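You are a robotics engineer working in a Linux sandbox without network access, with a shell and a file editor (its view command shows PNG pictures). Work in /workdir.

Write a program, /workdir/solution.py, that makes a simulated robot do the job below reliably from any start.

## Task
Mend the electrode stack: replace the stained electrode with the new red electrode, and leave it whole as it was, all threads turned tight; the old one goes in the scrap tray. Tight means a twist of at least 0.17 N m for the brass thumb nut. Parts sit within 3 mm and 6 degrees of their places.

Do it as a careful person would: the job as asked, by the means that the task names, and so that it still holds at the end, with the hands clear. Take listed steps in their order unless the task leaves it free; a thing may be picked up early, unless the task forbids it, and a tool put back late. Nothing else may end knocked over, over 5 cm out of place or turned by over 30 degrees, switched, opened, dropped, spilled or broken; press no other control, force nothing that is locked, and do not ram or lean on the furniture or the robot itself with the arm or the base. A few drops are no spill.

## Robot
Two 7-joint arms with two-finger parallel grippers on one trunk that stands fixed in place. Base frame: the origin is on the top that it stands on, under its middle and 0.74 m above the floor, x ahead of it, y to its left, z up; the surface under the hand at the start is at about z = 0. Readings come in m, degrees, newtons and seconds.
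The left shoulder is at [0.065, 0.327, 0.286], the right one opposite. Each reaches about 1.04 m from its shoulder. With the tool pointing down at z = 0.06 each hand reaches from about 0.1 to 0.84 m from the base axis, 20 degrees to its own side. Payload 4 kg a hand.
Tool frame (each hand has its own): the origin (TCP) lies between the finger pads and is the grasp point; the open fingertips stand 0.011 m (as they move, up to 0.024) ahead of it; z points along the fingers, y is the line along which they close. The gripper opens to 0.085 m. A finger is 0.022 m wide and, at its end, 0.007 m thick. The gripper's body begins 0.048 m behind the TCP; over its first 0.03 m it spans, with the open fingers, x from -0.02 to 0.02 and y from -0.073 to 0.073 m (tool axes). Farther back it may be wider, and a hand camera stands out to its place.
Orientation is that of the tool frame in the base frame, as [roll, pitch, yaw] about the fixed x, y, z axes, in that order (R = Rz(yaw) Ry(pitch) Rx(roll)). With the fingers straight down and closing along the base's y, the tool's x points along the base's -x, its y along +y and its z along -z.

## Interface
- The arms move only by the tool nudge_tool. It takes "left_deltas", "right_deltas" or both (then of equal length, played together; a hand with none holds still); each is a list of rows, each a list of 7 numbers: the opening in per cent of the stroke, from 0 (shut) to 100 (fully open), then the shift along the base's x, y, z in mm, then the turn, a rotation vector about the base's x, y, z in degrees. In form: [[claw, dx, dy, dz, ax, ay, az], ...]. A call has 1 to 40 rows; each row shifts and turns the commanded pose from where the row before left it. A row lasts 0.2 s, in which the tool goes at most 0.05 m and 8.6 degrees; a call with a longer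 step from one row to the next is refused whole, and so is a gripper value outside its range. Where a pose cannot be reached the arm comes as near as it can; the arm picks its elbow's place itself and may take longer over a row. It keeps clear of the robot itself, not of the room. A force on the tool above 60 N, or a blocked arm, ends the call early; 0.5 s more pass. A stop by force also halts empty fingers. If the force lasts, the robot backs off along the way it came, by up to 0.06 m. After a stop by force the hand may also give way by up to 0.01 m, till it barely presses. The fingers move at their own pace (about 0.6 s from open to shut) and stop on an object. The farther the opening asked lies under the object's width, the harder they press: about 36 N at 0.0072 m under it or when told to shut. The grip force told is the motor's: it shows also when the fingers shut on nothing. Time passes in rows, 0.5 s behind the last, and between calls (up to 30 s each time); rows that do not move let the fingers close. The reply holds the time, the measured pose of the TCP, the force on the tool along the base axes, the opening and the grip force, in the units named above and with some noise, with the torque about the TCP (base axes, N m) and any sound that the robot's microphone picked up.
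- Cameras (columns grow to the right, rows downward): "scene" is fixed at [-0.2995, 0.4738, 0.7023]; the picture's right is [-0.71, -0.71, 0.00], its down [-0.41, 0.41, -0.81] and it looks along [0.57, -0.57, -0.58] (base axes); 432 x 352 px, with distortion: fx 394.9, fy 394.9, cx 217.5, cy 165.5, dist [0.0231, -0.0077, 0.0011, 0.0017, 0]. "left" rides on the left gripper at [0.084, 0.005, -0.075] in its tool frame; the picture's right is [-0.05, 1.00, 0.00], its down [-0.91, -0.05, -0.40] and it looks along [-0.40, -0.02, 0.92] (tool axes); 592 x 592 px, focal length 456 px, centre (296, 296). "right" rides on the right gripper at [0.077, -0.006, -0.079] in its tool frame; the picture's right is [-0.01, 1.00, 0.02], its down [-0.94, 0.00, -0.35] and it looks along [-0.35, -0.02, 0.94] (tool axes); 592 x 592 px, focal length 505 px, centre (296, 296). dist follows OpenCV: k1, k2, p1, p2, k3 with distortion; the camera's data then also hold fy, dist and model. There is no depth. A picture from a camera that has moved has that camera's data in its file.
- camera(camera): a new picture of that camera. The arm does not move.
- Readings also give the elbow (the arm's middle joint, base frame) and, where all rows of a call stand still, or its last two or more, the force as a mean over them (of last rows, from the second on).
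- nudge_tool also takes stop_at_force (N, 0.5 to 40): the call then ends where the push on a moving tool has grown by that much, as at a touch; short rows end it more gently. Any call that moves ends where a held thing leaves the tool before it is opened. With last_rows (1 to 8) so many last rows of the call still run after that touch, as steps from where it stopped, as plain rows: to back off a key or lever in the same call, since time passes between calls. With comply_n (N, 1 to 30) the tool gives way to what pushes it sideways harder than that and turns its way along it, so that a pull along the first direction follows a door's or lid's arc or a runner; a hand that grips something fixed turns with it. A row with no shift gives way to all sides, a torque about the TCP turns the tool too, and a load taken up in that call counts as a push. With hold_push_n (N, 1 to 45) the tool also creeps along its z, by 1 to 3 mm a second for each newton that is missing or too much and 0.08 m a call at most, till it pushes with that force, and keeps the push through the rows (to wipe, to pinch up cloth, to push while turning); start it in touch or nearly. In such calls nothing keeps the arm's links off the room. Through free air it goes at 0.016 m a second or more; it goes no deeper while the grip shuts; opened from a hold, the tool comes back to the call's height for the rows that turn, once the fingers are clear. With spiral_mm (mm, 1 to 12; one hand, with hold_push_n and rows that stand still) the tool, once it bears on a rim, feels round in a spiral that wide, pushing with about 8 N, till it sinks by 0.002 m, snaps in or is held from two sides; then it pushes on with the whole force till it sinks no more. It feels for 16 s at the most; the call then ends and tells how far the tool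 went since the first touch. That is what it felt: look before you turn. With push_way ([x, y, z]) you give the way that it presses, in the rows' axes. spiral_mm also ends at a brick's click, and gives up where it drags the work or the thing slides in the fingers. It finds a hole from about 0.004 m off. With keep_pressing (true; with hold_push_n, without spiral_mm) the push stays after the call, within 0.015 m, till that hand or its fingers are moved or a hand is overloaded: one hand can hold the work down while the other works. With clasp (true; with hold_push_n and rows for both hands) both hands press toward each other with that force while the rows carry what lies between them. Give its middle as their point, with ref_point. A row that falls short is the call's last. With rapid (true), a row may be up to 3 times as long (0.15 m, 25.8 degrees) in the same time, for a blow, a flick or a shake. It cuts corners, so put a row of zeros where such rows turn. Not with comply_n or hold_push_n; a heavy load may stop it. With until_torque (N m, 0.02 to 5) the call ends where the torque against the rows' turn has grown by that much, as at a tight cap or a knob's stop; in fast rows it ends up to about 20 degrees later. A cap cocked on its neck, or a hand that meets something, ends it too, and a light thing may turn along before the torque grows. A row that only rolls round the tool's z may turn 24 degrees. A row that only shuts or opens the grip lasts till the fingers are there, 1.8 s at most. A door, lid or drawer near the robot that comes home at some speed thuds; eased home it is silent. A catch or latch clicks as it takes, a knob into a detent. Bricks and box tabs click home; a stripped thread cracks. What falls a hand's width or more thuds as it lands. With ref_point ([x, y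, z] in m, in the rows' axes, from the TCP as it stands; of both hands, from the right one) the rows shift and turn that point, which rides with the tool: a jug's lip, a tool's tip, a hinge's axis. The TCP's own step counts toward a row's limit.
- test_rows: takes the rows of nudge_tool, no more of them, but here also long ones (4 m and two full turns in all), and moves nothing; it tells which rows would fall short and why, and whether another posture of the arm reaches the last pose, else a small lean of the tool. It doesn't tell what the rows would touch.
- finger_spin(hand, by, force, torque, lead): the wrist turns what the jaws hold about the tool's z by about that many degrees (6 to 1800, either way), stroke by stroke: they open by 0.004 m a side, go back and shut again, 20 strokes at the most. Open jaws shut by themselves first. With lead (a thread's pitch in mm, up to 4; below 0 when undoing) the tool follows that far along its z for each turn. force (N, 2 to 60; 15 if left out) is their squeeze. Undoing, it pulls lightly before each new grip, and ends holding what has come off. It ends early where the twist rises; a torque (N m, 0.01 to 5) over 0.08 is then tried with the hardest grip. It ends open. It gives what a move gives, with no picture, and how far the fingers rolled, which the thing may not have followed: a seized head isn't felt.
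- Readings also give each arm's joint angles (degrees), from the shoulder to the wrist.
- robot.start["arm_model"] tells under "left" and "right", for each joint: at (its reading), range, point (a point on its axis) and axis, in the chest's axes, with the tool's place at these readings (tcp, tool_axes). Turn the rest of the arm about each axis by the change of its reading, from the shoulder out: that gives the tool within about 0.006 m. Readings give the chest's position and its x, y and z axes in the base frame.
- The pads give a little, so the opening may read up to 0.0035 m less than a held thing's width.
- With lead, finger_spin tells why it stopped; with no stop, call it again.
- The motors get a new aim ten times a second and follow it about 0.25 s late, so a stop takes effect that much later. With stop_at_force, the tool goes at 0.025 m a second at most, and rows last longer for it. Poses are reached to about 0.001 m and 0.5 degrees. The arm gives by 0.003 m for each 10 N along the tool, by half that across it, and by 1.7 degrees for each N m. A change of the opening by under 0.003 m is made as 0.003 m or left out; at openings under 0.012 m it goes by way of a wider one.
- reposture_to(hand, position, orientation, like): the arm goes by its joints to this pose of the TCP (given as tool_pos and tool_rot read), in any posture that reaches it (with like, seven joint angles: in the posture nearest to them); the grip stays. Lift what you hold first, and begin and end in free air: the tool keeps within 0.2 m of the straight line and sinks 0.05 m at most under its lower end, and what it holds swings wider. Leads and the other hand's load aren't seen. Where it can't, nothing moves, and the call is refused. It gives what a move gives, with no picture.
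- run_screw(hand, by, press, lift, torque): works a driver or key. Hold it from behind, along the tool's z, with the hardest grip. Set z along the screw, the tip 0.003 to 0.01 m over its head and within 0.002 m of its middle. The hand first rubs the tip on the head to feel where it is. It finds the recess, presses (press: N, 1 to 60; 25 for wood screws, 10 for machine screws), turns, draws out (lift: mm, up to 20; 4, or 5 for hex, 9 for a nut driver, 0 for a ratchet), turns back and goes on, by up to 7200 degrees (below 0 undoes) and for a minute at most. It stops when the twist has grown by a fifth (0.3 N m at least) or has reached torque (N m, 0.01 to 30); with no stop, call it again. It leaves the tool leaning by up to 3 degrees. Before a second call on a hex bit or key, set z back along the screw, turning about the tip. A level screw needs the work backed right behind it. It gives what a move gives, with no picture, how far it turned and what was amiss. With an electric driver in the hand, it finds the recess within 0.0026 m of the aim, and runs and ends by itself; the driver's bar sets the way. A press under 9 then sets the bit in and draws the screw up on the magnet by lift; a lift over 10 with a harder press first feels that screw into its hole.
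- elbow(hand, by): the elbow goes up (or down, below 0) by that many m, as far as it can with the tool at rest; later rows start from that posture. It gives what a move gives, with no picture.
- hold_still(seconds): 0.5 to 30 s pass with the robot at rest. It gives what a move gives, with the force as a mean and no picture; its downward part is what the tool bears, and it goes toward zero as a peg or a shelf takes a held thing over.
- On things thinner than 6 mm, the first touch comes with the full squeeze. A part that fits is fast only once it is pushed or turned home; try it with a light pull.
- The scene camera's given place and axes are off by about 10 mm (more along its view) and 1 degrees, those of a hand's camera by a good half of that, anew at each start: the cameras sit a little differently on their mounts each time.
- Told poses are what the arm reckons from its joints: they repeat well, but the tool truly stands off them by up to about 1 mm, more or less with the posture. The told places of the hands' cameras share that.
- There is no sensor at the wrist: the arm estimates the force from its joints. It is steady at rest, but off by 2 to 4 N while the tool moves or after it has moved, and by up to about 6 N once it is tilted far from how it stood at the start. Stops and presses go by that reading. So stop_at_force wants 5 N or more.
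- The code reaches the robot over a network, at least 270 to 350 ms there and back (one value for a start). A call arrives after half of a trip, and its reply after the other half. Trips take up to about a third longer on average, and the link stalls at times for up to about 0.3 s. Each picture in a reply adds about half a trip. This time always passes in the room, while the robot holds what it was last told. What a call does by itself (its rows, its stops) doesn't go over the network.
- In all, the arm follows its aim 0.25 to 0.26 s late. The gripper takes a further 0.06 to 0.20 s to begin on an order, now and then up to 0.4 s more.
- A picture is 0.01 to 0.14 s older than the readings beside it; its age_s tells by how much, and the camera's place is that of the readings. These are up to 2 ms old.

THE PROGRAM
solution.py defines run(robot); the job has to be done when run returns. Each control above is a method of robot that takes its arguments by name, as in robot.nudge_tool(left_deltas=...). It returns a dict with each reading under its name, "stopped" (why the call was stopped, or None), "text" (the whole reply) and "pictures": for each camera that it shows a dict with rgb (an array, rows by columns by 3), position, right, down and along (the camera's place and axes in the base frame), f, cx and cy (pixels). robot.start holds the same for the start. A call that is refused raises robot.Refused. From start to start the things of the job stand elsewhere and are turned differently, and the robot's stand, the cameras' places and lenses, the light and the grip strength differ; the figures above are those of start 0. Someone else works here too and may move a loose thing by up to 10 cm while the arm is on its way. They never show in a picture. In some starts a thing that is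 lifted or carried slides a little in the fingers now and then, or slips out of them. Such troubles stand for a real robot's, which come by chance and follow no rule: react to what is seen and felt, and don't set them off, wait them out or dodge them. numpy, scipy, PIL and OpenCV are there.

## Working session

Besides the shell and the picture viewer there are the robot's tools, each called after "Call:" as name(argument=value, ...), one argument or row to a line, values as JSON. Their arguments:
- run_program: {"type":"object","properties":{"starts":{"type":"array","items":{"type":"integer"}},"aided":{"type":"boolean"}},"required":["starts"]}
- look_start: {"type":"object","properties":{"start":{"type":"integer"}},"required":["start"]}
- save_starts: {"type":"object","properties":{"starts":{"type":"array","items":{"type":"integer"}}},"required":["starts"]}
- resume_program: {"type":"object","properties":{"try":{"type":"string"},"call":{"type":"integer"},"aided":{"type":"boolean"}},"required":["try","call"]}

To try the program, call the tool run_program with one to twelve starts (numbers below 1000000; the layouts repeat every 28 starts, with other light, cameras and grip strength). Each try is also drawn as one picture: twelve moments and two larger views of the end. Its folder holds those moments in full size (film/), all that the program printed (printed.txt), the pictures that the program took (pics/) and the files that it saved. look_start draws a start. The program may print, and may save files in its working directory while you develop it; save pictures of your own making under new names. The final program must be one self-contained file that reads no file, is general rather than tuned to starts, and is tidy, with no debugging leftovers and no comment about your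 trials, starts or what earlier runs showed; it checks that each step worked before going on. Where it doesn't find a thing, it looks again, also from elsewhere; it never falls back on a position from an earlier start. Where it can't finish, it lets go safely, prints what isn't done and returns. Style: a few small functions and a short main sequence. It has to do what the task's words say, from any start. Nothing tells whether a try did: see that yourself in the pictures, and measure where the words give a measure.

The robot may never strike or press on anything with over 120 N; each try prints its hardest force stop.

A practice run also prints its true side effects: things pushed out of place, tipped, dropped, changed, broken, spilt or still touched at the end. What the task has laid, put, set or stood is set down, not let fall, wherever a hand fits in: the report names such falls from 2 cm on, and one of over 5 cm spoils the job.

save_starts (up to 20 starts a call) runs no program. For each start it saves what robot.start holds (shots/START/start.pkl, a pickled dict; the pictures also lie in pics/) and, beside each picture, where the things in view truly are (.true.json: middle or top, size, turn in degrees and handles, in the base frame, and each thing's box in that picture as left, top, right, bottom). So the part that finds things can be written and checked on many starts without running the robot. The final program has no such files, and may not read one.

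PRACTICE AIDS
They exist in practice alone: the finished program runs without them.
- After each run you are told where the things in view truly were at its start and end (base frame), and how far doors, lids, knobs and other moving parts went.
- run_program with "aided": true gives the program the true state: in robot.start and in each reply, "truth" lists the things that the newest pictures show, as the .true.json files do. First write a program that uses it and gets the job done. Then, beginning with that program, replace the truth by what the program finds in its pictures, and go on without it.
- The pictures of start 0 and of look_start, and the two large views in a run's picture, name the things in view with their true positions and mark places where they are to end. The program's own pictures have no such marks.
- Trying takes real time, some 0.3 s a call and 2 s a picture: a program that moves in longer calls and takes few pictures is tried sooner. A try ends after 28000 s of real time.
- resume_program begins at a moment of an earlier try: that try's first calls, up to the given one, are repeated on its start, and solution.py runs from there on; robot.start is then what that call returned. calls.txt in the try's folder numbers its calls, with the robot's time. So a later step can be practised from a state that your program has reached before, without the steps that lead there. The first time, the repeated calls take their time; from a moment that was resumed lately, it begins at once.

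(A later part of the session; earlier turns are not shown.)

Call:
run_program(
  starts=[70,74,75,76,77,78,79,80,85],
  aided=true,
)

```text
start 70: the program ran to its end; ended at 1561 s after 587 calls; force stops 17, the hardest at 174 N; side effects: none; picture: runs/045_start70/film.png
truly, at the start (base frame, m): white electrode middle [0.171, 0.033, 0.019], turned -56.0 degrees; green electrode middle [0.171, 0.033, 0.036], turned -56.0 degrees; red electrode middle [0.108, -0.012, 0.004], turned 123.0 degrees; yellow electrode middle [0.171, 0.033, 0.067], turned -56.0 degrees; purple electrode middle [0.171, 0.033, 0.082], turned -56.0 degrees; blue electrode middle [0.171, 0.033, 0.098], turned -56.0 degrees; clamp bar middle [0.171, 0.033, 0.111], turned -56.0 degrees; brass thumb nut middle [0.15, 0.064, 0.125], turned -130.0 degrees; brass thumb nut middle [0.191, 0.003, 0.125], turned -41.0 degrees; stained electrode middle [0.171, 0.033, 0.051], turned -56.0 degrees; scrap tray inside top [0.181, -0.157, 0.001], turned -60.0 degrees; leaflet middle [0.353, 0.148, 0.129], turned -43.0 degrees; spares case middle [0.567, -0.219, 0.024], turned -44.0 degrees
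truly, at the end (base frame, m): white electrode middle [0.171, 0.034, 0.019], turned -56.0 degrees; green electrode middle [0.171, 0.034, 0.036], turned -56.0 degrees; red electrode middle [0.085, 0.181, 0.004], turned 154.0 degrees; yellow electrode middle [0.325, -0.446, 0.004], turned -56.0 degrees; purple electrode middle [0.357, -0.364, 0.004], turned -56.0 degrees; blue electrode middle [0.373, -0.092, 0.004], turned -56.0 degrees; clamp bar middle [0.276, -0.106, 0.003], turned -56.0 degrees; brass thumb nut middle [0.084, 0.116, 0.004], turned -139.0 degrees; brass thumb nut middle [0.293, -0.028, 0.004], turned 139.0 degrees; stained electrode middle [0.18, -0.157, 0.008], turned -60.0 degrees; scrap tray inside top [0.179, -0.156, 0.001], turned -61.0 degrees; leaflet middle [0.353, 0.148, 0.129], turned -43.0 degrees
the yellow electrode slipped out of the fingers
the red electrode slipped out of the fingers
Stopped: the red electrode could not be picked up. Not done: stack rebuilt with the red electrode; both nuts tight.
calls 585 sim 1560.5 cpu 51

start 74: the program ran to its end; ended at 1818 s after 599 calls; force stops 0; side effects: none; picture: runs/045_start74/film.png
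truly, at the start (base frame, m): white electrode middle [0.3, 0.052, 0.018], turned -97.0 degrees; green electrode middle [0.3, 0.052, 0.035], turned -97.0 degrees; red electrode middle [0.188, 0.063, 0.003], turned -105.0 degrees; yellow electrode middle [0.3, 0.052, 0.066], turned -97.0 degrees; purple electrode middle [0.3, 0.052, 0.082], turned -97.0 degrees; blue electrode middle [0.3, 0.052, 0.098], turned -97.0 degrees; clamp bar middle [0.3, 0.052, 0.112], turned -97.0 degrees; brass thumb nut middle [0.305, 0.09, 0.125], turned -97.0 degrees; brass thumb nut middle [0.295, 0.015, 0.127], turned -67.0 degrees; stained electrode middle [0.3, 0.052, 0.051], turned -97.0 degrees; scrap tray inside top [0.22, -0.094, -0.001], turned -174.0 degrees; leaflet middle [0.546, -0.039, 0.128], turned -83.0 degrees; service case middle [0.53, 0.465, 0.031], turned -95.0 degrees; spares case middle [0.46, -0.417, 0.019], turned -96.0 degrees; scrap tray middle [0.22, -0.094, 0.007], turned -174.0 degrees
truly, at the end (base frame, m): purple electrode middle [0.3, 0.053, 0.082], turned -98.0 degrees; clamp bar middle [0.3, 0.051, 0.111], turned -97.0 degrees; brass thumb nut middle [0.305, 0.09, 0.125], turned 26.0 degrees; brass thumb nut middle [0.295, 0.015, 0.125], turned -76.0 degrees; stained electrode middle [0.22, -0.094, 0.007], turned -174.0 degrees; scrap tray inside top [0.22, -0.094, -0.001], turned -174.0 degrees; scrap tray middle [0.22, -0.094, 0.007], turned -174.0 degrees; leaflet middle [0.546, -0.039, 0.128], turned -83.0 degrees
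the clamp bar slipped out of the fingers
the clamp bar slipped out of the fingers
the red electrode slipped out of the fingers
the blue electrode slipped out of the fingers
the clamp bar slipped out of the fingers
calls 595 sim 1818.3 cpu 14

start 75: the program ran to its end; ended at 1825 s after 596 calls; force stops 0; side effects: none; picture: runs/045_start75/film.png
truly, at the start (base frame, m): white electrode middle [0.294, -0.076, 0.019], turned -98.0 degrees; green electrode middle [0.294, -0.076, 0.036], turned -98.0 degrees; red electrode middle [0.182, 0.145, 0.005], turned -109.0 degrees; yellow electrode middle [0.294, -0.076, 0.066], turned -98.0 degrees; purple electrode middle [0.294, -0.076, 0.082], turned -98.0 degrees; blue electrode middle [0.294, -0.076, 0.097], turned -98.0 degrees; clamp bar middle [0.294, -0.076, 0.111], turned -98.0 degrees; brass thumb nut middle [0.299, -0.04, 0.125], turned -93.0 degrees; brass thumb nut middle [0.288, -0.112, 0.124], turned -98.0 degrees; stained electrode middle [0.294, -0.076, 0.051], turned -98.0 degrees; scrap tray inside top [0.153, -0.16, 0.001], turned -84.0 degrees; leaflet middle [0.47, -0.042, 0.13], turned -100.0 degrees; spares case middle [0.366, -0.55, 0.021], turned -59.0 degrees
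truly, at the end (base frame, m): white electrode middle [0.294, -0.076, 0.019], turned -98.0 degrees; green electrode middle [0.294, -0.076, 0.036], turned -98.0 degrees; red electrode middle [0.294, -0.076, 0.051], turned -98.0 degrees; yellow electrode middle [0.294, -0.076, 0.066], turned -98.0 degrees; purple electrode middle [0.294, -0.076, 0.082], turned -98.0 degrees; blue electrode middle [0.294, -0.076, 0.097], turned -98.0 degrees; clamp bar middle [0.293, -0.076, 0.111], turned -98.0 degrees; brass thumb nut middle [0.299, -0.04, 0.123], turned -11.0 degrees; brass thumb nut middle [0.288, -0.112, 0.124], turned -153.0 degrees; stained electrode middle [0.151, -0.159, 0.009], turned -86.0 degrees; scrap tray inside top [0.153, -0.16, 0.001], turned -84.0 degrees; leaflet middle [0.47, -0.042, 0.13], turned -100.0 degrees; scrap tray middle [0.153, -0.16, 0.009], turned -84.0 degrees
the thumb nut slipped out of the fingers
the yellow electrode slipped out of the fingers
the red electrode slipped out of the fingers
the red electrode slipped out of the fingers
the red electrode slipped out of the fingers
calls 591 sim 1825.2 cpu 13

start 76: the program ran to its end; ended at 624 s after 173 calls; force stops 0; side effects: none; picture: runs/045_start76/film.png
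truly, at the start (base frame, m): white electrode middle [0.322, 0.066, 0.016], turned -85.0 degrees; green electrode middle [0.322, 0.066, 0.034], turned -85.0 degrees; red electrode middle [0.434, 0.068, 0.001], turned -93.0 degrees; yellow electrode middle [0.322, 0.066, 0.068], turned -85.0 degrees; purple electrode middle [0.322, 0.066, 0.085], turned -85.0 degrees; blue electrode middle [0.322, 0.066, 0.102], turned -85.0 degrees; clamp bar middle [0.322, 0.066, 0.116], turned -85.0 degrees; brass thumb nut middle [0.318, 0.106, 0.132], turned -56.0 degrees; brass thumb nut middle [0.325, 0.026, 0.132], turned 28.0 degrees; stained electrode middle [0.322, 0.066, 0.051], turned -85.0 degrees; scrap tray inside top [0.171, -0.115, -0.004], turned -50.0 degrees; leaflet middle [0.594, 0.025, 0.125], turned -80.0 degrees; scrap tray middle [0.171, -0.115, 0.005], turned -50.0 degrees; service case middle [0.448, 0.512, 0.03], turned -113.0 degrees
truly, at the end (base frame, m): white electrode middle [0.322, 0.066, 0.016], turned -85.0 degrees; green electrode middle [0.322, 0.066, 0.034], turned -85.0 degrees; red electrode middle [0.434, 0.068, 0.001], turned -93.0 degrees; yellow electrode middle [0.322, 0.066, 0.068], turned -85.0 degrees; purple electrode middle [0.322, 0.066, 0.085], turned -85.0 degrees; blue electrode middle [0.322, 0.066, 0.102], turned -85.0 degrees; clamp bar middle [0.219, 0.138, 0.008], turned -161.0 degrees; brass thumb nut middle [0.077, 0.074, 0.0], turned 97.0 degrees; brass thumb nut middle [0.114, 0.074, 0.0], turned -143.0 degrees; stained electrode middle [0.322, 0.066, 0.051], turned -85.0 degrees; scrap tray inside top [0.171, -0.115, -0.004], turned -50.0 degrees
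the thumb nut slipped out of the fingers
the clamp bar slipped out of the fingers
Stopped: the clamp bar was not found. Not done: stained electrode to the scrap tray; stack rebuilt with the red electrode; both nuts tight.
calls 171 sim 623.4 cpu 6

start 77: the program ran to its end; ended at 983 s after 343 calls; force stops 2, the hardest at 78 N; side effects: none; picture: runs/045_start77/film.png
truly, at the start (base frame, m): white electrode middle [0.312, 0.034, 0.015], turned -97.0 degrees; green electrode middle [0.312, 0.034, 0.031], turned -97.0 degrees; red electrode middle [0.351, 0.197, 0.0], turned 1.0 degrees; yellow electrode middle [0.312, 0.034, 0.062], turned -97.0 degrees; purple electrode middle [0.312, 0.034, 0.077], turned -97.0 degrees; blue electrode middle [0.312, 0.034, 0.093], turned -97.0 degrees; clamp bar middle [0.312, 0.034, 0.106], turned -97.0 degrees; brass thumb nut middle [0.316, 0.07, 0.119], turned -97.0 degrees; brass thumb nut middle [0.308, -0.003, 0.12], turned 67.0 degrees; stained electrode middle [0.312, 0.034, 0.047], turned -97.0 degrees; leaflet middle [0.534, 0.031, 0.125], turned -91.0 degrees; spares case middle [0.407, -0.415, 0.019], turned -126.0 degrees; scrap tray middle [0.216, -0.121, 0.005], turned -45.0 degrees
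truly, at the end (base frame, m): white electrode middle [0.312, 0.034, 0.015], turned -97.0 degrees; green electrode middle [0.312, 0.034, 0.031], turned -97.0 degrees; red electrode middle [0.312, 0.033, 0.047], turned 83.0 degrees; yellow electrode middle [0.344, 0.169, 0.0], turned 81.0 degrees; purple electrode middle [0.244, 0.213, 0.0], turned -97.0 degrees; blue electrode middle [0.357, -0.124, 0.0], turned -97.0 degrees; clamp bar middle [0.146, 0.084, -0.002], turned -102.0 degrees; brass thumb nut middle [0.19, 0.02, 0.004], turned -113.0 degrees; brass thumb nut middle [0.261, 0.119, 0.0], turned -176.0 degrees; stained electrode middle [0.217, -0.12, 0.004], turned -45.0 degrees; leaflet middle [0.534, 0.031, 0.125], turned -91.0 degrees; scrap tray middle [0.217, -0.121, 0.005], turned -45.0 degrees
the thumb nut slipped out of the fingers
the clamp bar slipped out of the fingers
the clamp bar slipped out of the fingers
the purple electrode slipped out of the fingers
the yellow electrode slipped out of the fingers
the yellow electrode slipped out of the fingers
Stopped: the hand met something on its way. Not done: stack rebuilt with the red electrode; both nuts tight.
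calls 338 sim 982.8 cpu 9

start 78: the program ran to its end; ended at 332 s after 117 calls; force stops 0; side effects: none; picture: runs/045_start78/film.png
truly, at the start (base frame, m): white electrode middle [0.311, 0.011, 0.013], turned -82.0 degrees; green electrode middle [0.311, 0.011, 0.029], turned -82.0 degrees; red electrode middle [0.207, 0.139, -0.001], turned 1.0 degrees; yellow electrode middle [0.311, 0.011, 0.059], turned -82.0 degrees; purple electrode middle [0.311, 0.011, 0.074], turned -82.0 degrees; blue electrode middle [0.311, 0.011, 0.089], turned -82.0 degrees; clamp bar middle [0.311, 0.011, 0.102], turned -82.0 degrees; brass thumb nut middle [0.306, 0.047, 0.116], turned -120.0 degrees; brass thumb nut middle [0.316, -0.024, 0.115], turned 172.0 degrees; stained electrode middle [0.311, 0.011, 0.044], turned -82.0 degrees; leaflet middle [0.548, 0.116, 0.125], turned -89.0 degrees; scrap tray middle [0.2, -0.169, 0.004], turned -89.0 degrees
truly, at the end (base frame, m): white electrode middle [0.311, 0.011, 0.013], turned -82.0 degrees; green electrode middle [0.311, 0.012, 0.029], turned -82.0 degrees; red electrode middle [0.207, 0.139, -0.001], turned 1.0 degrees; yellow electrode middle [0.311, 0.012, 0.059], turned -82.0 degrees; purple electrode middle [0.311, 0.012, 0.074], turned -82.0 degrees; blue electrode middle [0.311, 0.012, 0.089], turned -82.0 degrees; clamp bar middle [0.311, 0.012, 0.102], turned -82.0 degrees; brass thumb nut middle [0.144, 0.594, 0.001], turned 113.0 degrees; brass thumb nut middle [0.316, -0.024, 0.115], turned 172.0 degrees; stained electrode middle [0.311, 0.012, 0.044], turned -82.0 degrees; leaflet middle [0.548, 0.116, 0.125], turned -89.0 degrees
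the thumb nut slipped out of the fingers
Stopped: the thumb nut was not found. Not done: stained electrode to the scrap tray; stack rebuilt with the red electrode; both nuts tight.
calls 116 sim 332.1 cpu 6

start 79: the program ran to its end; ended at 1550 s after 548 calls; force stops 0; side effects: none; picture: runs/045_start79/film.png
truly, at the start (base frame, m): white electrode middle [0.322, -0.093, 0.015], turned -75.0 degrees; green electrode middle [0.322, -0.093, 0.032], turned -75.0 degrees; red electrode middle [0.208, 0.125, -0.001], turned 179.0 degrees; yellow electrode middle [0.322, -0.093, 0.066], turned -75.0 degrees; purple electrode middle [0.322, -0.093, 0.082], turned -75.0 degrees; blue electrode middle [0.322, -0.093, 0.099], turned -75.0 degrees; clamp bar middle [0.322, -0.093, 0.113], turned -75.0 degrees; brass thumb nut middle [0.312, -0.055, 0.128], turned -16.0 degrees; brass thumb nut middle [0.332, -0.131, 0.129], turned 80.0 degrees; stained electrode middle [0.322, -0.093, 0.049], turned -75.0 degrees; scrap tray inside top [0.341, -0.321, -0.005], turned -39.0 degrees; leaflet middle [0.571, 0.027, 0.124], turned -70.0 degrees; scrap tray middle [0.341, -0.321, 0.004], turned -39.0 degrees
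truly, at the end (base frame, m): white electrode middle [0.322, -0.093, 0.015], turned -76.0 degrees; green electrode middle [0.322, -0.093, 0.032], turned -76.0 degrees; red electrode middle [0.322, -0.093, 0.049], turned 104.0 degrees; yellow electrode middle [0.322, -0.093, 0.066], turned -76.0 degrees; purple electrode middle [0.322, -0.092, 0.082], turned -76.0 degrees; blue electrode middle [0.322, -0.093, 0.099], turned -76.0 degrees; clamp bar middle [0.322, -0.093, 0.113], turned -76.0 degrees; brass thumb nut middle [0.312, -0.055, 0.127], turned -125.0 degrees; brass thumb nut middle [0.332, -0.131, 0.127], turned -36.0 degrees; stained electrode middle [0.341, -0.321, 0.003], turned -40.0 degrees; scrap tray inside top [0.341, -0.322, -0.005], turned -40.0 degrees; leaflet middle [0.571, 0.027, 0.124], turned -70.0 degrees; scrap tray middle [0.341, -0.322, 0.004], turned -40.0 degrees
the thumb nut slipped out of the fingers
the yellow electrode slipped out of the fingers
the yellow electrode slipped out of the fingers
the clamp bar slipped out of the fingers
calls 543 sim 1549.9 cpu 12

start 80: the program ran to its end; ended at 1901 s after 663 calls; force stops 0; side effects: none; picture: runs/045_start80/film.png
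truly, at the start (base frame, m): white electrode middle [0.275, 0.021, 0.019], turned -78.0 degrees; green electrode middle [0.275, 0.021, 0.035], turned -78.0 degrees; red electrode middle [0.228, 0.117, 0.005], turned -165.0 degrees; yellow electrode middle [0.275, 0.021, 0.065], turned -78.0 degrees; purple electrode middle [0.275, 0.021, 0.08], turned -78.0 degrees; blue electrode middle [0.275, 0.021, 0.095], turned -78.0 degrees; clamp bar middle [0.275, 0.021, 0.108], turned -78.0 degrees; brass thumb nut middle [0.267, 0.056, 0.12], turned -78.0 degrees; brass thumb nut middle [0.282, -0.013, 0.12], turned -78.0 degrees; stained electrode middle [0.275, 0.021, 0.05], turned -78.0 degrees; leaflet middle [0.503, -0.038, 0.131], turned -89.0 degrees; scrap tray middle [0.195, -0.141, 0.01], turned -104.0 degrees; service case middle [0.304, 0.548, 0.032], turned -72.0 degrees
truly, at the end (base frame, m): white electrode middle [0.275, 0.021, 0.019], turned -78.0 degrees; green electrode middle [0.275, 0.022, 0.035], turned -78.0 degrees; red electrode middle [0.274, 0.022, 0.05], turned 102.0 degrees; yellow electrode middle [0.274, 0.021, 0.065], turned -78.0 degrees; purple electrode middle [0.275, 0.021, 0.08], turned -78.0 degrees; blue electrode middle [0.275, 0.021, 0.095], turned -78.0 degrees; clamp bar middle [0.274, 0.021, 0.108], turned -78.0 degrees; brass thumb nut middle [0.267, 0.056, 0.12], turned 89.0 degrees; brass thumb nut middle [0.282, -0.013, 0.12], turned 116.0 degrees; stained electrode middle [0.195, -0.139, 0.009], turned -105.0 degrees; scrap tray inside top [0.195, -0.14, 0.002], turned -104.0 degrees; leaflet middle [0.503, -0.038, 0.131], turned -89.0 degrees; scrap tray middle [0.195, -0.14, 0.01], turned -104.0 degrees
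the yellow electrode slipped out of the fingers
the clamp bar slipped out of the fingers
calls 661 sim 1900.6 cpu 15

start 85: the program ran to its end; ended at 512 s after 106 calls; force stops 2, the hardest at 78 N; side effects: none; picture: runs/045_start85/film.png
truly, at the start (base frame, m): white electrode middle [0.265, -0.195, 0.016], turned -92.0 degrees; green electrode middle [0.265, -0.195, 0.032], turned -92.0 degrees; yellow electrode middle [0.265, -0.195, 0.061], turned -92.0 degrees; purple electrode middle [0.265, -0.195, 0.076], turned -92.0 degrees; blue electrode middle [0.265, -0.195, 0.091], turned -92.0 degrees; clamp bar middle [0.265, -0.195, 0.104], turned -92.0 degrees; brass thumb nut middle [0.267, -0.159, 0.117], turned -92.0 degrees; brass thumb nut middle [0.264, -0.23, 0.118], turned -43.0 degrees; stained electrode middle [0.265, -0.195, 0.047], turned -92.0 degrees; scrap tray inside top [0.255, -0.401, -0.002], turned -120.0 degrees; leaflet middle [0.507, -0.223, 0.127], turned -102.0 degrees; scrap tray middle [0.255, -0.401, 0.006], turned -120.0 degrees; service case middle [0.469, 0.264, 0.029], turned -86.0 degrees
truly, at the end (base frame, m): white electrode middle [0.265, -0.195, 0.016], turned -92.0 degrees; green electrode middle [0.265, -0.195, 0.032], turned -92.0 degrees; red electrode middle [0.248, 0.021, 0.002], turned 15.0 degrees; yellow electrode middle [0.266, -0.195, 0.062], turned -92.0 degrees; purple electrode middle [0.266, -0.195, 0.076], turned -92.0 degrees; blue electrode middle [0.266, -0.195, 0.091], turned -92.0 degrees; clamp bar middle [0.266, -0.195, 0.105], turned -92.0 degrees; brass thumb nut middle [0.292, -0.076, 0.001], turned 128.0 degrees; brass thumb nut middle [0.264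, -0.23, 0.123], turned -97.0 degrees; stained electrode middle [0.265, -0.195, 0.047], turned -92.0 degrees; scrap tray inside top [0.255, -0.401, -0.002], turned -120.0 degrees; leaflet middle [0.507, -0.223, 0.127], turned -102.0 degrees; scrap tray middle [0.255, -0.401, 0.006], turned -120.0 degrees
Stopped: the hand met something on its way. Not done: stained electrode to the scrap tray; stack rebuilt with the red electrode; both nuts tight.
calls 105 sim 511.6 cpu 3
```

```bash
cd /workdir && ls && wc -l dev/sol.py && ls runs | tail -30
```

```text
dev
exp
out
pics
runs
shots
solution.py
start0
tools
1392 dev/sol.py
040_start53
041_start56
041_start57
041_start58
041_start59
041_start60
041_start61
041_start62
041_start63
041_start64
041_start65
042_start64
043_start64
044_start66
044_start67
044_start68
044_start69
044_start70
044_start71
044_start72
044_start73
045_start70
045_start74
045_start75
045_start76
045_start77
045_start78
045_start79
045_start80
045_start85
```

```bash
cd /workdir && sed -n 1,520p dev/sol.py
```

```text
"""Mend the electrode stack: the stained electrode goes to the scrap tray, the red one in its place.

The right arm does the work, guided by its hand camera; the left one is put out of the way.
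Lengths are in metres and angles in degrees. A part's place is the middle of its top face.
"""
import contextlib
import itertools
from dataclasses import dataclass
from typing import NamedTuple

import cv2
import numpy as np
from scipy import ndimage
from scipy.optimize import least_squares
from scipy.spatial.transform import Rotation

UP = np.array([0.0, 0.0, 1.0])

# The robot.
SHOULDER = np.array([0.065, -0.327, 0.286])
WRIST_TO_TOOL = 0.31
FINGERTIP = 0.023
FULL_OPENING = 0.085
OVER_ALL = 0.37

# Proportions of the things, in units of the distance between the stack's two rods.
ELECTRODE = np.array([1.265, 0.394, 0.21])
CLAMP_BAR = np.array([1.265, 0.394, 0.161])
NUT = np.array([0.305, 0.305, 0.198])
NUT_PROFILE = [(0.099, 0.06), (0.078, 0.15), (-0.022, 0.15), (-0.099, 0.092)]
BASE_PLATE = np.array([1.82, 1.17, 0.1])
TRAY = np.array([1.71, 1.45, 0.33])
TRAY_FLOOR = 0.055
HOLE_RADIUS = 0.042
STACK_HEIGHT = 1.63
ROD_OVER_BAR = 0.19
THREAD_LENGTH = 0.095

THREAD_PITCH_MM = 1.0
TIGHT_TORQUE = 0.35
LEAST_TORQUE = 0.22
SURE_HOLE = 0.53
YELLOW_HUE = 47


class Dropped(Exception):
    """The part in the hand has slipped out."""


class GiveUp(Exception):
    """A step cannot be done."""


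@contextlib.contextmanager
def slip_noted():
    """Leave the enclosed steps if the part in the hand slips out, and say so."""
    try:
        yield
    except Dropped as mishap:
        print(mishap)


# ---------------------------------------------------------------- geometry

def heading(yaw):
    return np.array([np.cos(np.radians(yaw)), np.sin(np.radians(yaw)), 0.0])


def bearing(vector):
    return np.degrees(np.arctan2(vector[1], vector[0]))


def near_angle(angle, middle):
    """The same angle, written within half a turn of middle."""
    return middle + (angle - middle + 180) % 360 - 180


def at_height(point, z):
    return np.array([point[0], point[1], z])


def gap(a, b):
    """Level distance between points."""
    return np.linalg.norm((a - b)[..., :2], axis=-1)


def grid(centre, half, step):
    """A level square grid of points, indexed by x and then y."""
    ticks = np.arange(-round(half / step), round(half / step) + 1) * step
    x, y = np.meshgrid(ticks, ticks, indexing="ij")
    return centre + np.dstack([x, y, np.zeros_like(x)])


def outline(centre, yaw, size):
    """Points along the edges of a level rectangle, and their outward normals."""
    points, normals = [], []
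    for side in range(4):
        reach, span = size[side % 2] / 2, size[1 - side % 2] / 2
        normal, along = heading(yaw + 90 * side), heading(yaw + 90 * side + 90)
        for offset in np.linspace(-span, span, int(span / 0.003) + 2):
            points.append(centre + reach * normal + offset * along)
            normals.append(normal)
    return np.array(points), np.array(normals)


def circle(centre, radius):
    """Points on a level circle, and their outward normals."""
    normals = np.array([heading(angle) for angle in range(0, 360, 10)])
    return centre + radius * normals, normals


def outside_by(points, centre, yaw, size):
    """How far points lie outside a level rectangle (below zero: inside it)."""
    local = (points - centre) @ np.column_stack([heading(yaw), heading(yaw + 90)])
    return np.max(np.abs(local) - size[:2] / 2, axis=-1)


def triangulate(eyes, points):
    """Where the lines of sight through some points meet, and by how much they miss."""
    ways = (points - eyes) / np.linalg.norm(points - eyes, axis=1, keepdims=True)
    across = np.eye(3) - ways[:, :, None] * ways[:, None, :]
    meeting = np.linalg.lstsq(across.reshape(-1, 3), (across @ eyes[..., None]).ravel(), rcond=None)[0]
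    return meeting, np.linalg.norm(across @ (meeting - eyes)[..., None], axis=1).max()


class Pose(NamedTuple):
    """A tool pose: fingers down, the camera facing along yaw, then tilted by the rotation vector lean."""
    point: np.ndarray
    yaw: float
    lean: np.ndarray = np.zeros(3)

    @property
    def rotation(self):
        return Rotation.from_rotvec(self.lean, degrees=True) * Rotation.from_euler("yz", [180, self.yaw], degrees=True)

    def backed(self, distance):
        return self._replace(point=self.point - distance * self.rotation.apply(UP))

    def at(self, z):
        return self._replace(point=at_height(self.point, z))


def easy_yaw(point):
    """The yaw at which the right wrist is in the middle of its range."""
    return bearing(point - SHOULDER) - 180


def poses_between(start, goal, step, turn):
    """Evenly spaced poses up to goal, turning the way that the wrist's range allows."""
    on_the_spot = gap(start.point, goal.point) < 0.03 and abs(near_angle(goal.yaw - start.yaw, 0)) < 10
    goal = goal._replace(yaw=near_angle(goal.yaw, start.yaw if on_the_spot else easy_yaw(goal.point)))
    angle = abs(goal.yaw - start.yaw) + np.linalg.norm(goal.lean - start.lean)
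    count = int(max(np.linalg.norm(goal.point - start.point) / step, angle / turn)) + 1
    return [Pose(*(a + (b - a) * k / count for a, b in zip(start, goal))) for k in range(count + 1)]


def within_span(pose):
    return 0.258 < np.linalg.norm(pose.backed(WRIST_TO_TOOL).point - SHOULDER) < 0.715


def reachable(pose):
    """Whether the arm takes a pose easily; a hand that leans far has less leeway in yaw."""
    leeway = 160 if np.linalg.norm(pose.lean) < 40 else 100
    return within_span(pose) and abs(near_angle(pose.yaw - easy_yaw(pose.point), 0)) < leeway


SURVEY = [Pose(np.array([x, y, OVER_ALL]), yaw) for x, y, yaw in (
    (0.34, -0.25, -120), (0.26, -0.02, -90), (0.33, 0.1, -170), (0.27, 0.2, -100), (0.18, 0.15, -30), (0.2, -0.08, 0))]
WIDER_SURVEY = [Pose(np.array([x, y, OVER_ALL]), yaw) for x, y, yaw in (
    (0.28, -0.3, -40), (0.3, -0.42, -110), (0.4, -0.15, -200), (0.25, -0.1, -170), (0.3, 0.1, -260), (0.18, 0.2, -240))]
LEFT_REST = Pose(np.array([0.12, 0.62, 0.5]), 180)
HANDOVER = Pose(np.array([0.42, 0.0, 0.42]), 105)
LEFT_REACHING_ACROSS = [-68, 21, -58, 132, -82, 73, 143]


# ---------------------------------------------------------------- vision

class Camera:
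    """What has been learnt about the hand camera: its tint, the error of its mount, and how it shows red."""

    def __init__(self):
        self.cast = np.ones(3)
        self.mount = np.zeros(6)
        self.red_hue = 12.0

    @property
    def hues(self):
        return {"red": self.red_hue, "brown": self.red_hue + 16, "yellow": YELLOW_HUE,
                "green": 140, "blue": 215, "purple": 270}


class View:
    """A white-balanced picture from the hand camera, with the camera's pose."""

    def __init__(self, picture, camera):
        self.picture, self.camera = picture, camera
        self.rgb = ((picture["rgb"] + 1.0) / camera.cast).astype(np.float32)
        self.remount(camera.mount)

    def remount(self, mount):
        """Correct the told pose by a turn (radians) and a shift in the camera's own axes."""
        told = np.column_stack([self.picture[key] for key in ("right", "down", "along")])
        self.axes = told @ Rotation.from_rotvec(mount[:3]).as_matrix()
        self.eye = self.picture["position"] + told @ mount[3:]

    def project(self, points):
        local = (points - self.eye) @ self.axes
        middle = [self.picture["cx"], self.picture["cy"]]
        return middle + self.picture["f"] * local[..., :2] / np.maximum(local[..., 2:], 1e-3)

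    def sample(self, points, image=None):
        """What the picture, or a mask of it, shows at a grid of points; zero outside it."""
        image = self.rgb if image is None else image.astype(np.float32)
        return cv2.remap(image, self.project(points).astype(np.float32), None, cv2.INTER_LINEAR)

    def slide(self, points, z):
        """Points moved along their lines of sight to height z."""
        return self.eye + (points - self.eye) * (z - self.eye[2]) / (points[..., 2:] - self.eye[2])

    def floor(self, z):
        """A millimetre grid over what the picture covers at height z."""
        return grid(self.slide(self.eye + self.axes[:, 2], z), 0.7 * (self.eye[2] - z), 0.001)


def colour_cast(pictures):
    """The tint that the camera gives to grey things."""
    pixels = np.concatenate([picture["rgb"][::4, ::4].reshape(-1, 3) for picture in pictures]) + 1.0
    grey = pixels[(pixels.min(1) > 0.65 * pixels.max(1)) & (pixels.min(1) > 60) & (pixels.max(1) < 245)]
    return np.median(grey / grey.mean(1, keepdims=True), axis=0)


def brightness(rgb):
    return rgb.mean(-1)


def yellowness(rgb):
    return np.maximum(np.minimum(rgb[..., 0], 1.3 * rgb[..., 1]) - rgb[..., 2], 0)


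def has_hue(rgb, wanted):
    hue, saturation, value = cv2.split(cv2.cvtColor(rgb, cv2.COLOR_RGB2HSV))
    return (np.abs(near_angle(hue - wanted, 0)) < 20) & (saturation > 0.35) & (value > 25)


def ring_mean(image, inner, outer):
    """Mean of an image over a ring (radii in pixels) round each pixel."""
    radius = np.linalg.norm(grid(0, outer + 1, 1), axis=2)
    kernel = ((radius >= inner) & (radius <= outer)).astype(np.float32)
    return cv2.filter2D(image.astype(np.float32), -1, kernel / kernel.sum())


def peaks(points, score, least):
    """The points where a score peaks above least, best first."""
    found = (score == ndimage.maximum_filter(score, 11)) & (score > least)
    return points[found][np.argsort(-score[found])]


def edge_support(view, points, normals):
    """The share of an outline along which the picture shows an edge."""
    across = view.sample(points[:, None] + normals[:, None] * np.linspace(-0.003, 0.003, 13)[:, None])
    steps = np.abs(across[:, 2:] - across[:, :-2]).max(axis=(1, 2))
    return np.mean(steps > 0.06 * across.mean(axis=(1, 2)) + 3)


def centre_hole(view, point, radius, channel):
    """The middle of the hole near a point, and how surely (0 to 1) the channel rises all round its rim."""
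    step = 0.00015
    points = grid(point, radius + 0.003, step)
    slope = np.dstack(np.gradient(ndimage.gaussian_filter(channel(view.sample(points)), 1.5)))
    strength = np.linalg.norm(slope, axis=2, keepdims=True)
    slope /= strength + 0.5 * np.percentile(strength, 90) + 1e-6
    offsets = grid(0, radius + 0.0015, step)[..., :2]
    distance = np.linalg.norm(offsets, axis=2, keepdims=True) + 1e-9
    score = np.full(points.shape[:2], 1e-6)
    for size in radius * np.linspace(0.85, 1.15, 7):
        rim = np.exp(-((distance - size) / (2 * step)) ** 2)
        kernel = offsets / distance * rim / rim.sum()
        match = [cv2.filter2D(slope[..., k], -1, kernel[..., k], borderType=cv2.BORDER_CONSTANT) for k in (0, 1)]
        score = np.maximum(score, sum(match))
    weight = np.maximum(score - 0.9 * score.max(), 0)
    return np.tensordot(weight, points, 2) / weight.sum(), score.max()


def face_hsv(view, centre, yaw, size):
    """Hue, saturation and value along the plain margin of a plate's top face."""
    margin, _ = outline(centre, yaw, size * [0.92, 0.72, 1])
    return cv2.cvtColor(view.sample(margin[None]), cv2.COLOR_RGB2HSV)[0].T


def face_colour(view, centre, yaw, size):
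    """The colour that most of a plate's top face has, or None."""
    hue, saturation, value = face_hsv(view, centre, yaw, size)
    if np.mean((saturation < 0.2) & (value > 30)) > 0.85:
        return "grey"
    hues = view.camera.hues
    nearest = np.argmin([np.abs(near_angle(hue - known, 0)) for known in hues.values()], axis=0)
    votes = np.bincount(nearest[(saturation > 0.2) & (value > 30)], minlength=len(hues))
    return list(hues)[votes.argmax()] if votes.max() > 0.55 * len(hue) else None


def plates_in(view, z, size, unit, colour):
    """The pairs of holes of plates of a colour whose tops lie at about height z."""
    points = view.floor(z)
    light = brightness(view.sample(points)) + 3
    around = ring_mean(light, 5, 7.5)
    uneven = np.sqrt(np.abs(ring_mean(light ** 2, 5, 7.5) - around ** 2))
    spots = peaks(points, (around - ring_mean(light, 0, 2.3) - 1.5 * uneven) / around * (around > 20), 0.1)
    found = []
    for pair in map(np.array, itertools.combinations(spots[:60], 2)):
        scale, middle, yaw = gap(*pair) / unit, pair.mean(0), bearing(pair[1] - pair[0])
        if (0.88 < scale < 1.16 and face_colour(view, middle, yaw, size * scale) == colour
                and edge_support(view, *outline(middle, yaw, size * scale)) > 0.6):
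            holes, sureness = zip(*(centre_hole(view, spot, HOLE_RADIUS * unit * scale, brightness) for spot in pair))
            if min(sureness) > SURE_HOLE:
                found.append(np.array(holes))
    return found


def nuts_in(view, z, unit):
    """The holes of brass nuts whose tops lie at about height z."""
    points = view.floor(z)
    rgb = view.sample(points)
    yellow = yellowness(rgb)
    hollow = 1 - (ring_mean(yellow, 0, 2.3) + 5) / (ring_mean(yellow, 4, 8) + 5)
    holes = peaks(points, hollow * (ring_mean(has_hue(rgb, YELLOW_HUE), 4, 8.5) > 0.85), 0.2)
    rims = [centre_hole(view, hole, HOLE_RADIUS * unit, yellowness) for hole in holes
            if edge_support(view, *circle(hole, NUT[0] * unit / 2)) > 0.85]
    return [hole for hole, sureness in rims if sureness > SURE_HOLE]


def nut_pair(view, z=0.135, unit=0.076):
    """The two nuts on the stack, left one first, as they would lie at a stack's usual height; or None."""
    for a, b in itertools.combinations(nuts_in(view, z, unit), 2):
        if 0.75 < gap(a, b) / unit < 1.3:
            return np.array([a, b] if a[1] > b[1] else [b, a])
    return None


def patches_in(view, z, hue):
    """The outlines of the patches of a hue, as they would lie at height z."""
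    points = view.floor(z)
    mask = has_hue(view.sample(points), hue).astype(np.uint8)
    contours, _ = cv2.findContours(mask, cv2.RETR_EXTERNAL, cv2.CHAIN_APPROX_NONE)
    return [points[contour[:, 0, 1], contour[:, 0, 0]] for contour in contours if len(contour) > 30]


def tray_in(view, z, size):
    """The middle and the yaw of the yellow tray whose rim is at height z, if all of it is in view."""
    for patch in patches_in(view, z, YELLOW_HUE):
        edge = patch[:, :2].astype(np.float32)
        middle, sides, yaw = cv2.minAreaRect(edge)
        scale = np.array([max(sides), min(sides)]) / size[:2]
        if np.all((scale > 0.96) & (scale < 1.15)) and cv2.contourArea(edge) > 0.85 * np.prod(sides):
            return at_height(view.slide(at_height(middle, z), z - size[2] / 4), z), yaw + 90 * (sides[1] > sides[0])
    return None


def shows_seal(view, centre, yaw, size):
    """Whether a plate's face has the black sealing ring that marks an electrode's upper side."""
    middle = view.sample(grid(centre, 0.16 * size[1], 0.0005)).max(axis=2)
    return np.percentile(middle, 15) < 0.65 * np.percentile(face_hsv(view, centre, yaw, size)[2], 30)


def fit_attitude(outlines, corners, top=None):
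    """The middle, yaw and tilt (about its x) of a convex shape that fit its outlines best, and the misfit.

    Each outline comes with the place that it was seen from; top is the middle of the upper face, if known.
    """
    normals, offsets = [], []
    for (eye, edge), angle in itertools.product(outlines, range(0, 360, 15)):
        normal = np.cross(heading(angle + 90), eye - edge[np.argmax(edge @ heading(angle))])
        normals.append(normal / np.linalg.norm(normal))
        offsets.append(normals[-1] @ eye)
    angles = list(itertools.product(range(0, 181, 15), range(0, 360, 5)))
    axes, normals = Rotation.from_euler("xz", angles, degrees=True).as_matrix(), np.array(normals)
    rest = offsets - (normals @ axes @ corners.T).max(axis=2)
    middles = rest @ np.linalg.pinv(normals).T
    if top is not None:
        middles = top - corners[:, 2].max() * axes[:, :, 2] * np.sign(axes[:, 2:, 2])
    misfits = np.std(rest - middles @ normals.T, axis=1)
    best = misfits.argmin()
    return middles[best], angles[best][1], angles[best][0], misfits[best]


def bare_table(view):
    """Mask of the picture's wide, smooth, neutral grey areas."""
    red, green, blue = cv2.split(np.log(cv2.GaussianBlur(view.rgb, (0, 0), 2.5)))
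    neutral = (np.abs(red - blue) < 0.045) & (np.abs(green - (red + blue) / 2) < 0.04)
    glare = (view.picture["rgb"].max(2) > 245) & (view.rgb.min(2) > 200)
    light = brightness(view.rgb)
    plain = (neutral | glare) & (light > 0.4 * np.median(light))
    smooth = ndimage.gaussian_gradient_magnitude(np.log(light + 10), 1.1) < 0.016
    labels, _ = ndimage.label(ndimage.binary_erosion(plain & smooth, iterations=3, border_value=1))
    wide = (labels > 0) & (np.bincount(labels.ravel())[labels] > 0.07 * labels.size)
    return ndimage.binary_dilation(wide, iterations=7, mask=plain)


def height_bounds(views, cells, step):
    """How high things can stand on each cell, given where the views see through to the bare table."""
    masks = [bare_table(view) for view in views]
    height = np.full(cells.shape[:2], 0.28)
    for level in np.linspace(0.26, 0, 14):
        height[sum(view.sample(cells + level * UP, mask) for view, mask in zip(views, masks)) > 1.5] = level
    height = ndimage.grey_opening(height, 2)
    return np.minimum(height, 0.03 + 3 * step * ndimage.distance_transform_edt(height))


def fit_mount(views, pairs):
    """Fit the camera's mount and both nut tops to sightings from several sides; also gives the misfit in pixels."""
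    seen = np.array([view.project(pair) for view, pair in zip(views, pairs)])

    def misfit(x):
        for view in views:
            view.remount(x[:6])
        pixels = np.array([view.project(x[6:].reshape(2, 3)) for view in views]) - seen
        return np.concatenate([pixels.ravel(), x[:3] / 0.03, x[3:6] / 0.02])

    guess = np.concatenate([np.zeros(6), np.median(pairs, axis=0).ravel()])
    fit = least_squares(misfit, guess, loss="soft_l1", f_scale=0.5, x_scale=0.01)
    return fit.x[:6], fit.x[6:].reshape(2, 3), np.median(np.abs(fit.fun))


# ---------------------------------------------------------------- the things on the table

@dataclass(eq=False)
class Part:
    name: str
    colour: str
    size: np.ndarray
    point: np.ndarray = None
    yaw: float = 0.0
    tilt: float = 0.0
    fallen: bool = False

    def place(self, holes):
        self.point = np.mean(holes, axis=0)
        self.yaw = bearing(holes[1] - holes[0]) if len(holes) == 2 else self.yaw

    @property
    def is_nut(self):
        return self.colour == "brass"

    @property
    def hold(self):
        """How far the fingertips reach down its sides."""
        return 0.63 * self.size[2] if self.is_nut else self.size[2] - 0.003

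    @property
    def opening(self):
        """How wide the fingers open to go round it."""
        return self.size[1] + 0.016

    @property
    def corners(self):
        """Points that span its shape, about its middle."""
        if self.is_nut:
            return np.concatenate([circle(z * UP, radius)[0][::2] for z, radius in NUT_PROFILE]) * self.size / NUT
        return np.array(list(itertools.product((-0.5, 0.5), repeat=3))) * self.size


class Grip(NamedTuple):
    """How the fingers sit on a part: turned from its yaw, tilted, and shifted along it from its middle."""
    turn: float = 0.0
    pitch: float = 0.0
    roll: float = 0.0
    shift: float = 0.0
    slack: float = 0.016

    def tilted(self, tips, yaw):
        """The tool's pose with its fingertips at a point."""
        return Pose(tips, yaw, self.pitch * heading(yaw + 90) + self.roll * heading(yaw)).backed(FINGERTIP)

    def pose(self, part, point, yaw):
        """The tool's pose when the part is at a place."""
        depth = part.hold - 0.011 * abs(np.radians(self.pitch)) - 0.02 * abs(np.radians(self.roll))
        return self.tilted(point + self.shift * heading(yaw + self.turn) - depth * UP, yaw + self.turn)

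    @property
    def awkwardness(self):
        return abs(self.pitch) + 3 * abs(self.roll) + 600 * abs(self.shift)


class Bench:
    """What is known of the table and of the things on it, and where there is room for the hand."""
    CELL = 0.008

    def __init__(self, rods, bar_top):
        self.unit = gap(*rods)
        self.rods = [at_height(rod, bar_top + ROD_OVER_BAR * self.unit) for rod in rods]
        self.middle = np.mean(self.rods, axis=0)
        self.yaw = near_angle(bearing(rods[1] - rods[0]) * 2, easy_yaw(self.middle) * 2) / 2
        self.bar_top = self.pile_top = bar_top
        self.table = bar_top - STACK_HEIGHT * self.unit
        self.tray = Part("scrap tray", "yellow", TRAY * self.unit)
        self.parts = [self.tray]
        self.cells = grid(np.array([0.3, -0.1, self.table]), 0.55, self.CELL)
        self.heights = np.zeros(self.cells.shape[:2])
        self.robot = self.robot_points()

    @staticmethod
    def robot_points():
        """Points on the robot's post with its bracket, and on the feet of both arms."""
        rings = [circle(np.array([0, 0, z]), 0.053)[0] for z in (0.02, 0.05)]
        rings += [outline(np.array([0.015, 0, z]), 0, [0.122, 0.056])[0] for z in (0.09, 0.12)]
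        for z in np.arange(0.05, 0.6, 0.04):
            rings.append(circle(np.array([0.03 - 0.2 * z, 0, z]), 0.025)[0][::3])
            rings += [circle(at_height(SHOULDER * [1, side, 1], z), 0.06)[0][::2] for side in (1, -1)]
        return np.concatenate(rings)

    def unmap(self, point, yaw, size):
        """Take a thing whose shape is known out of the map of heights."""
        self.heights[outside_by(self.cells, point, yaw, size) < 0.02] = 0
        self.heights = ndimage.grey_opening(self.heights, 3)

    def mark(self, point, yaw, size):
        """Put something low that was felt but not seen into the map of heights."""
        self.heights = np.maximum(self.heights, 0.02 * (outside_by(self.cells, point, yaw, size) < 0))

    def hides(self, view, point):
        """Whether the pile or a tall thing stands in the line of sight to a point on the table."""
```

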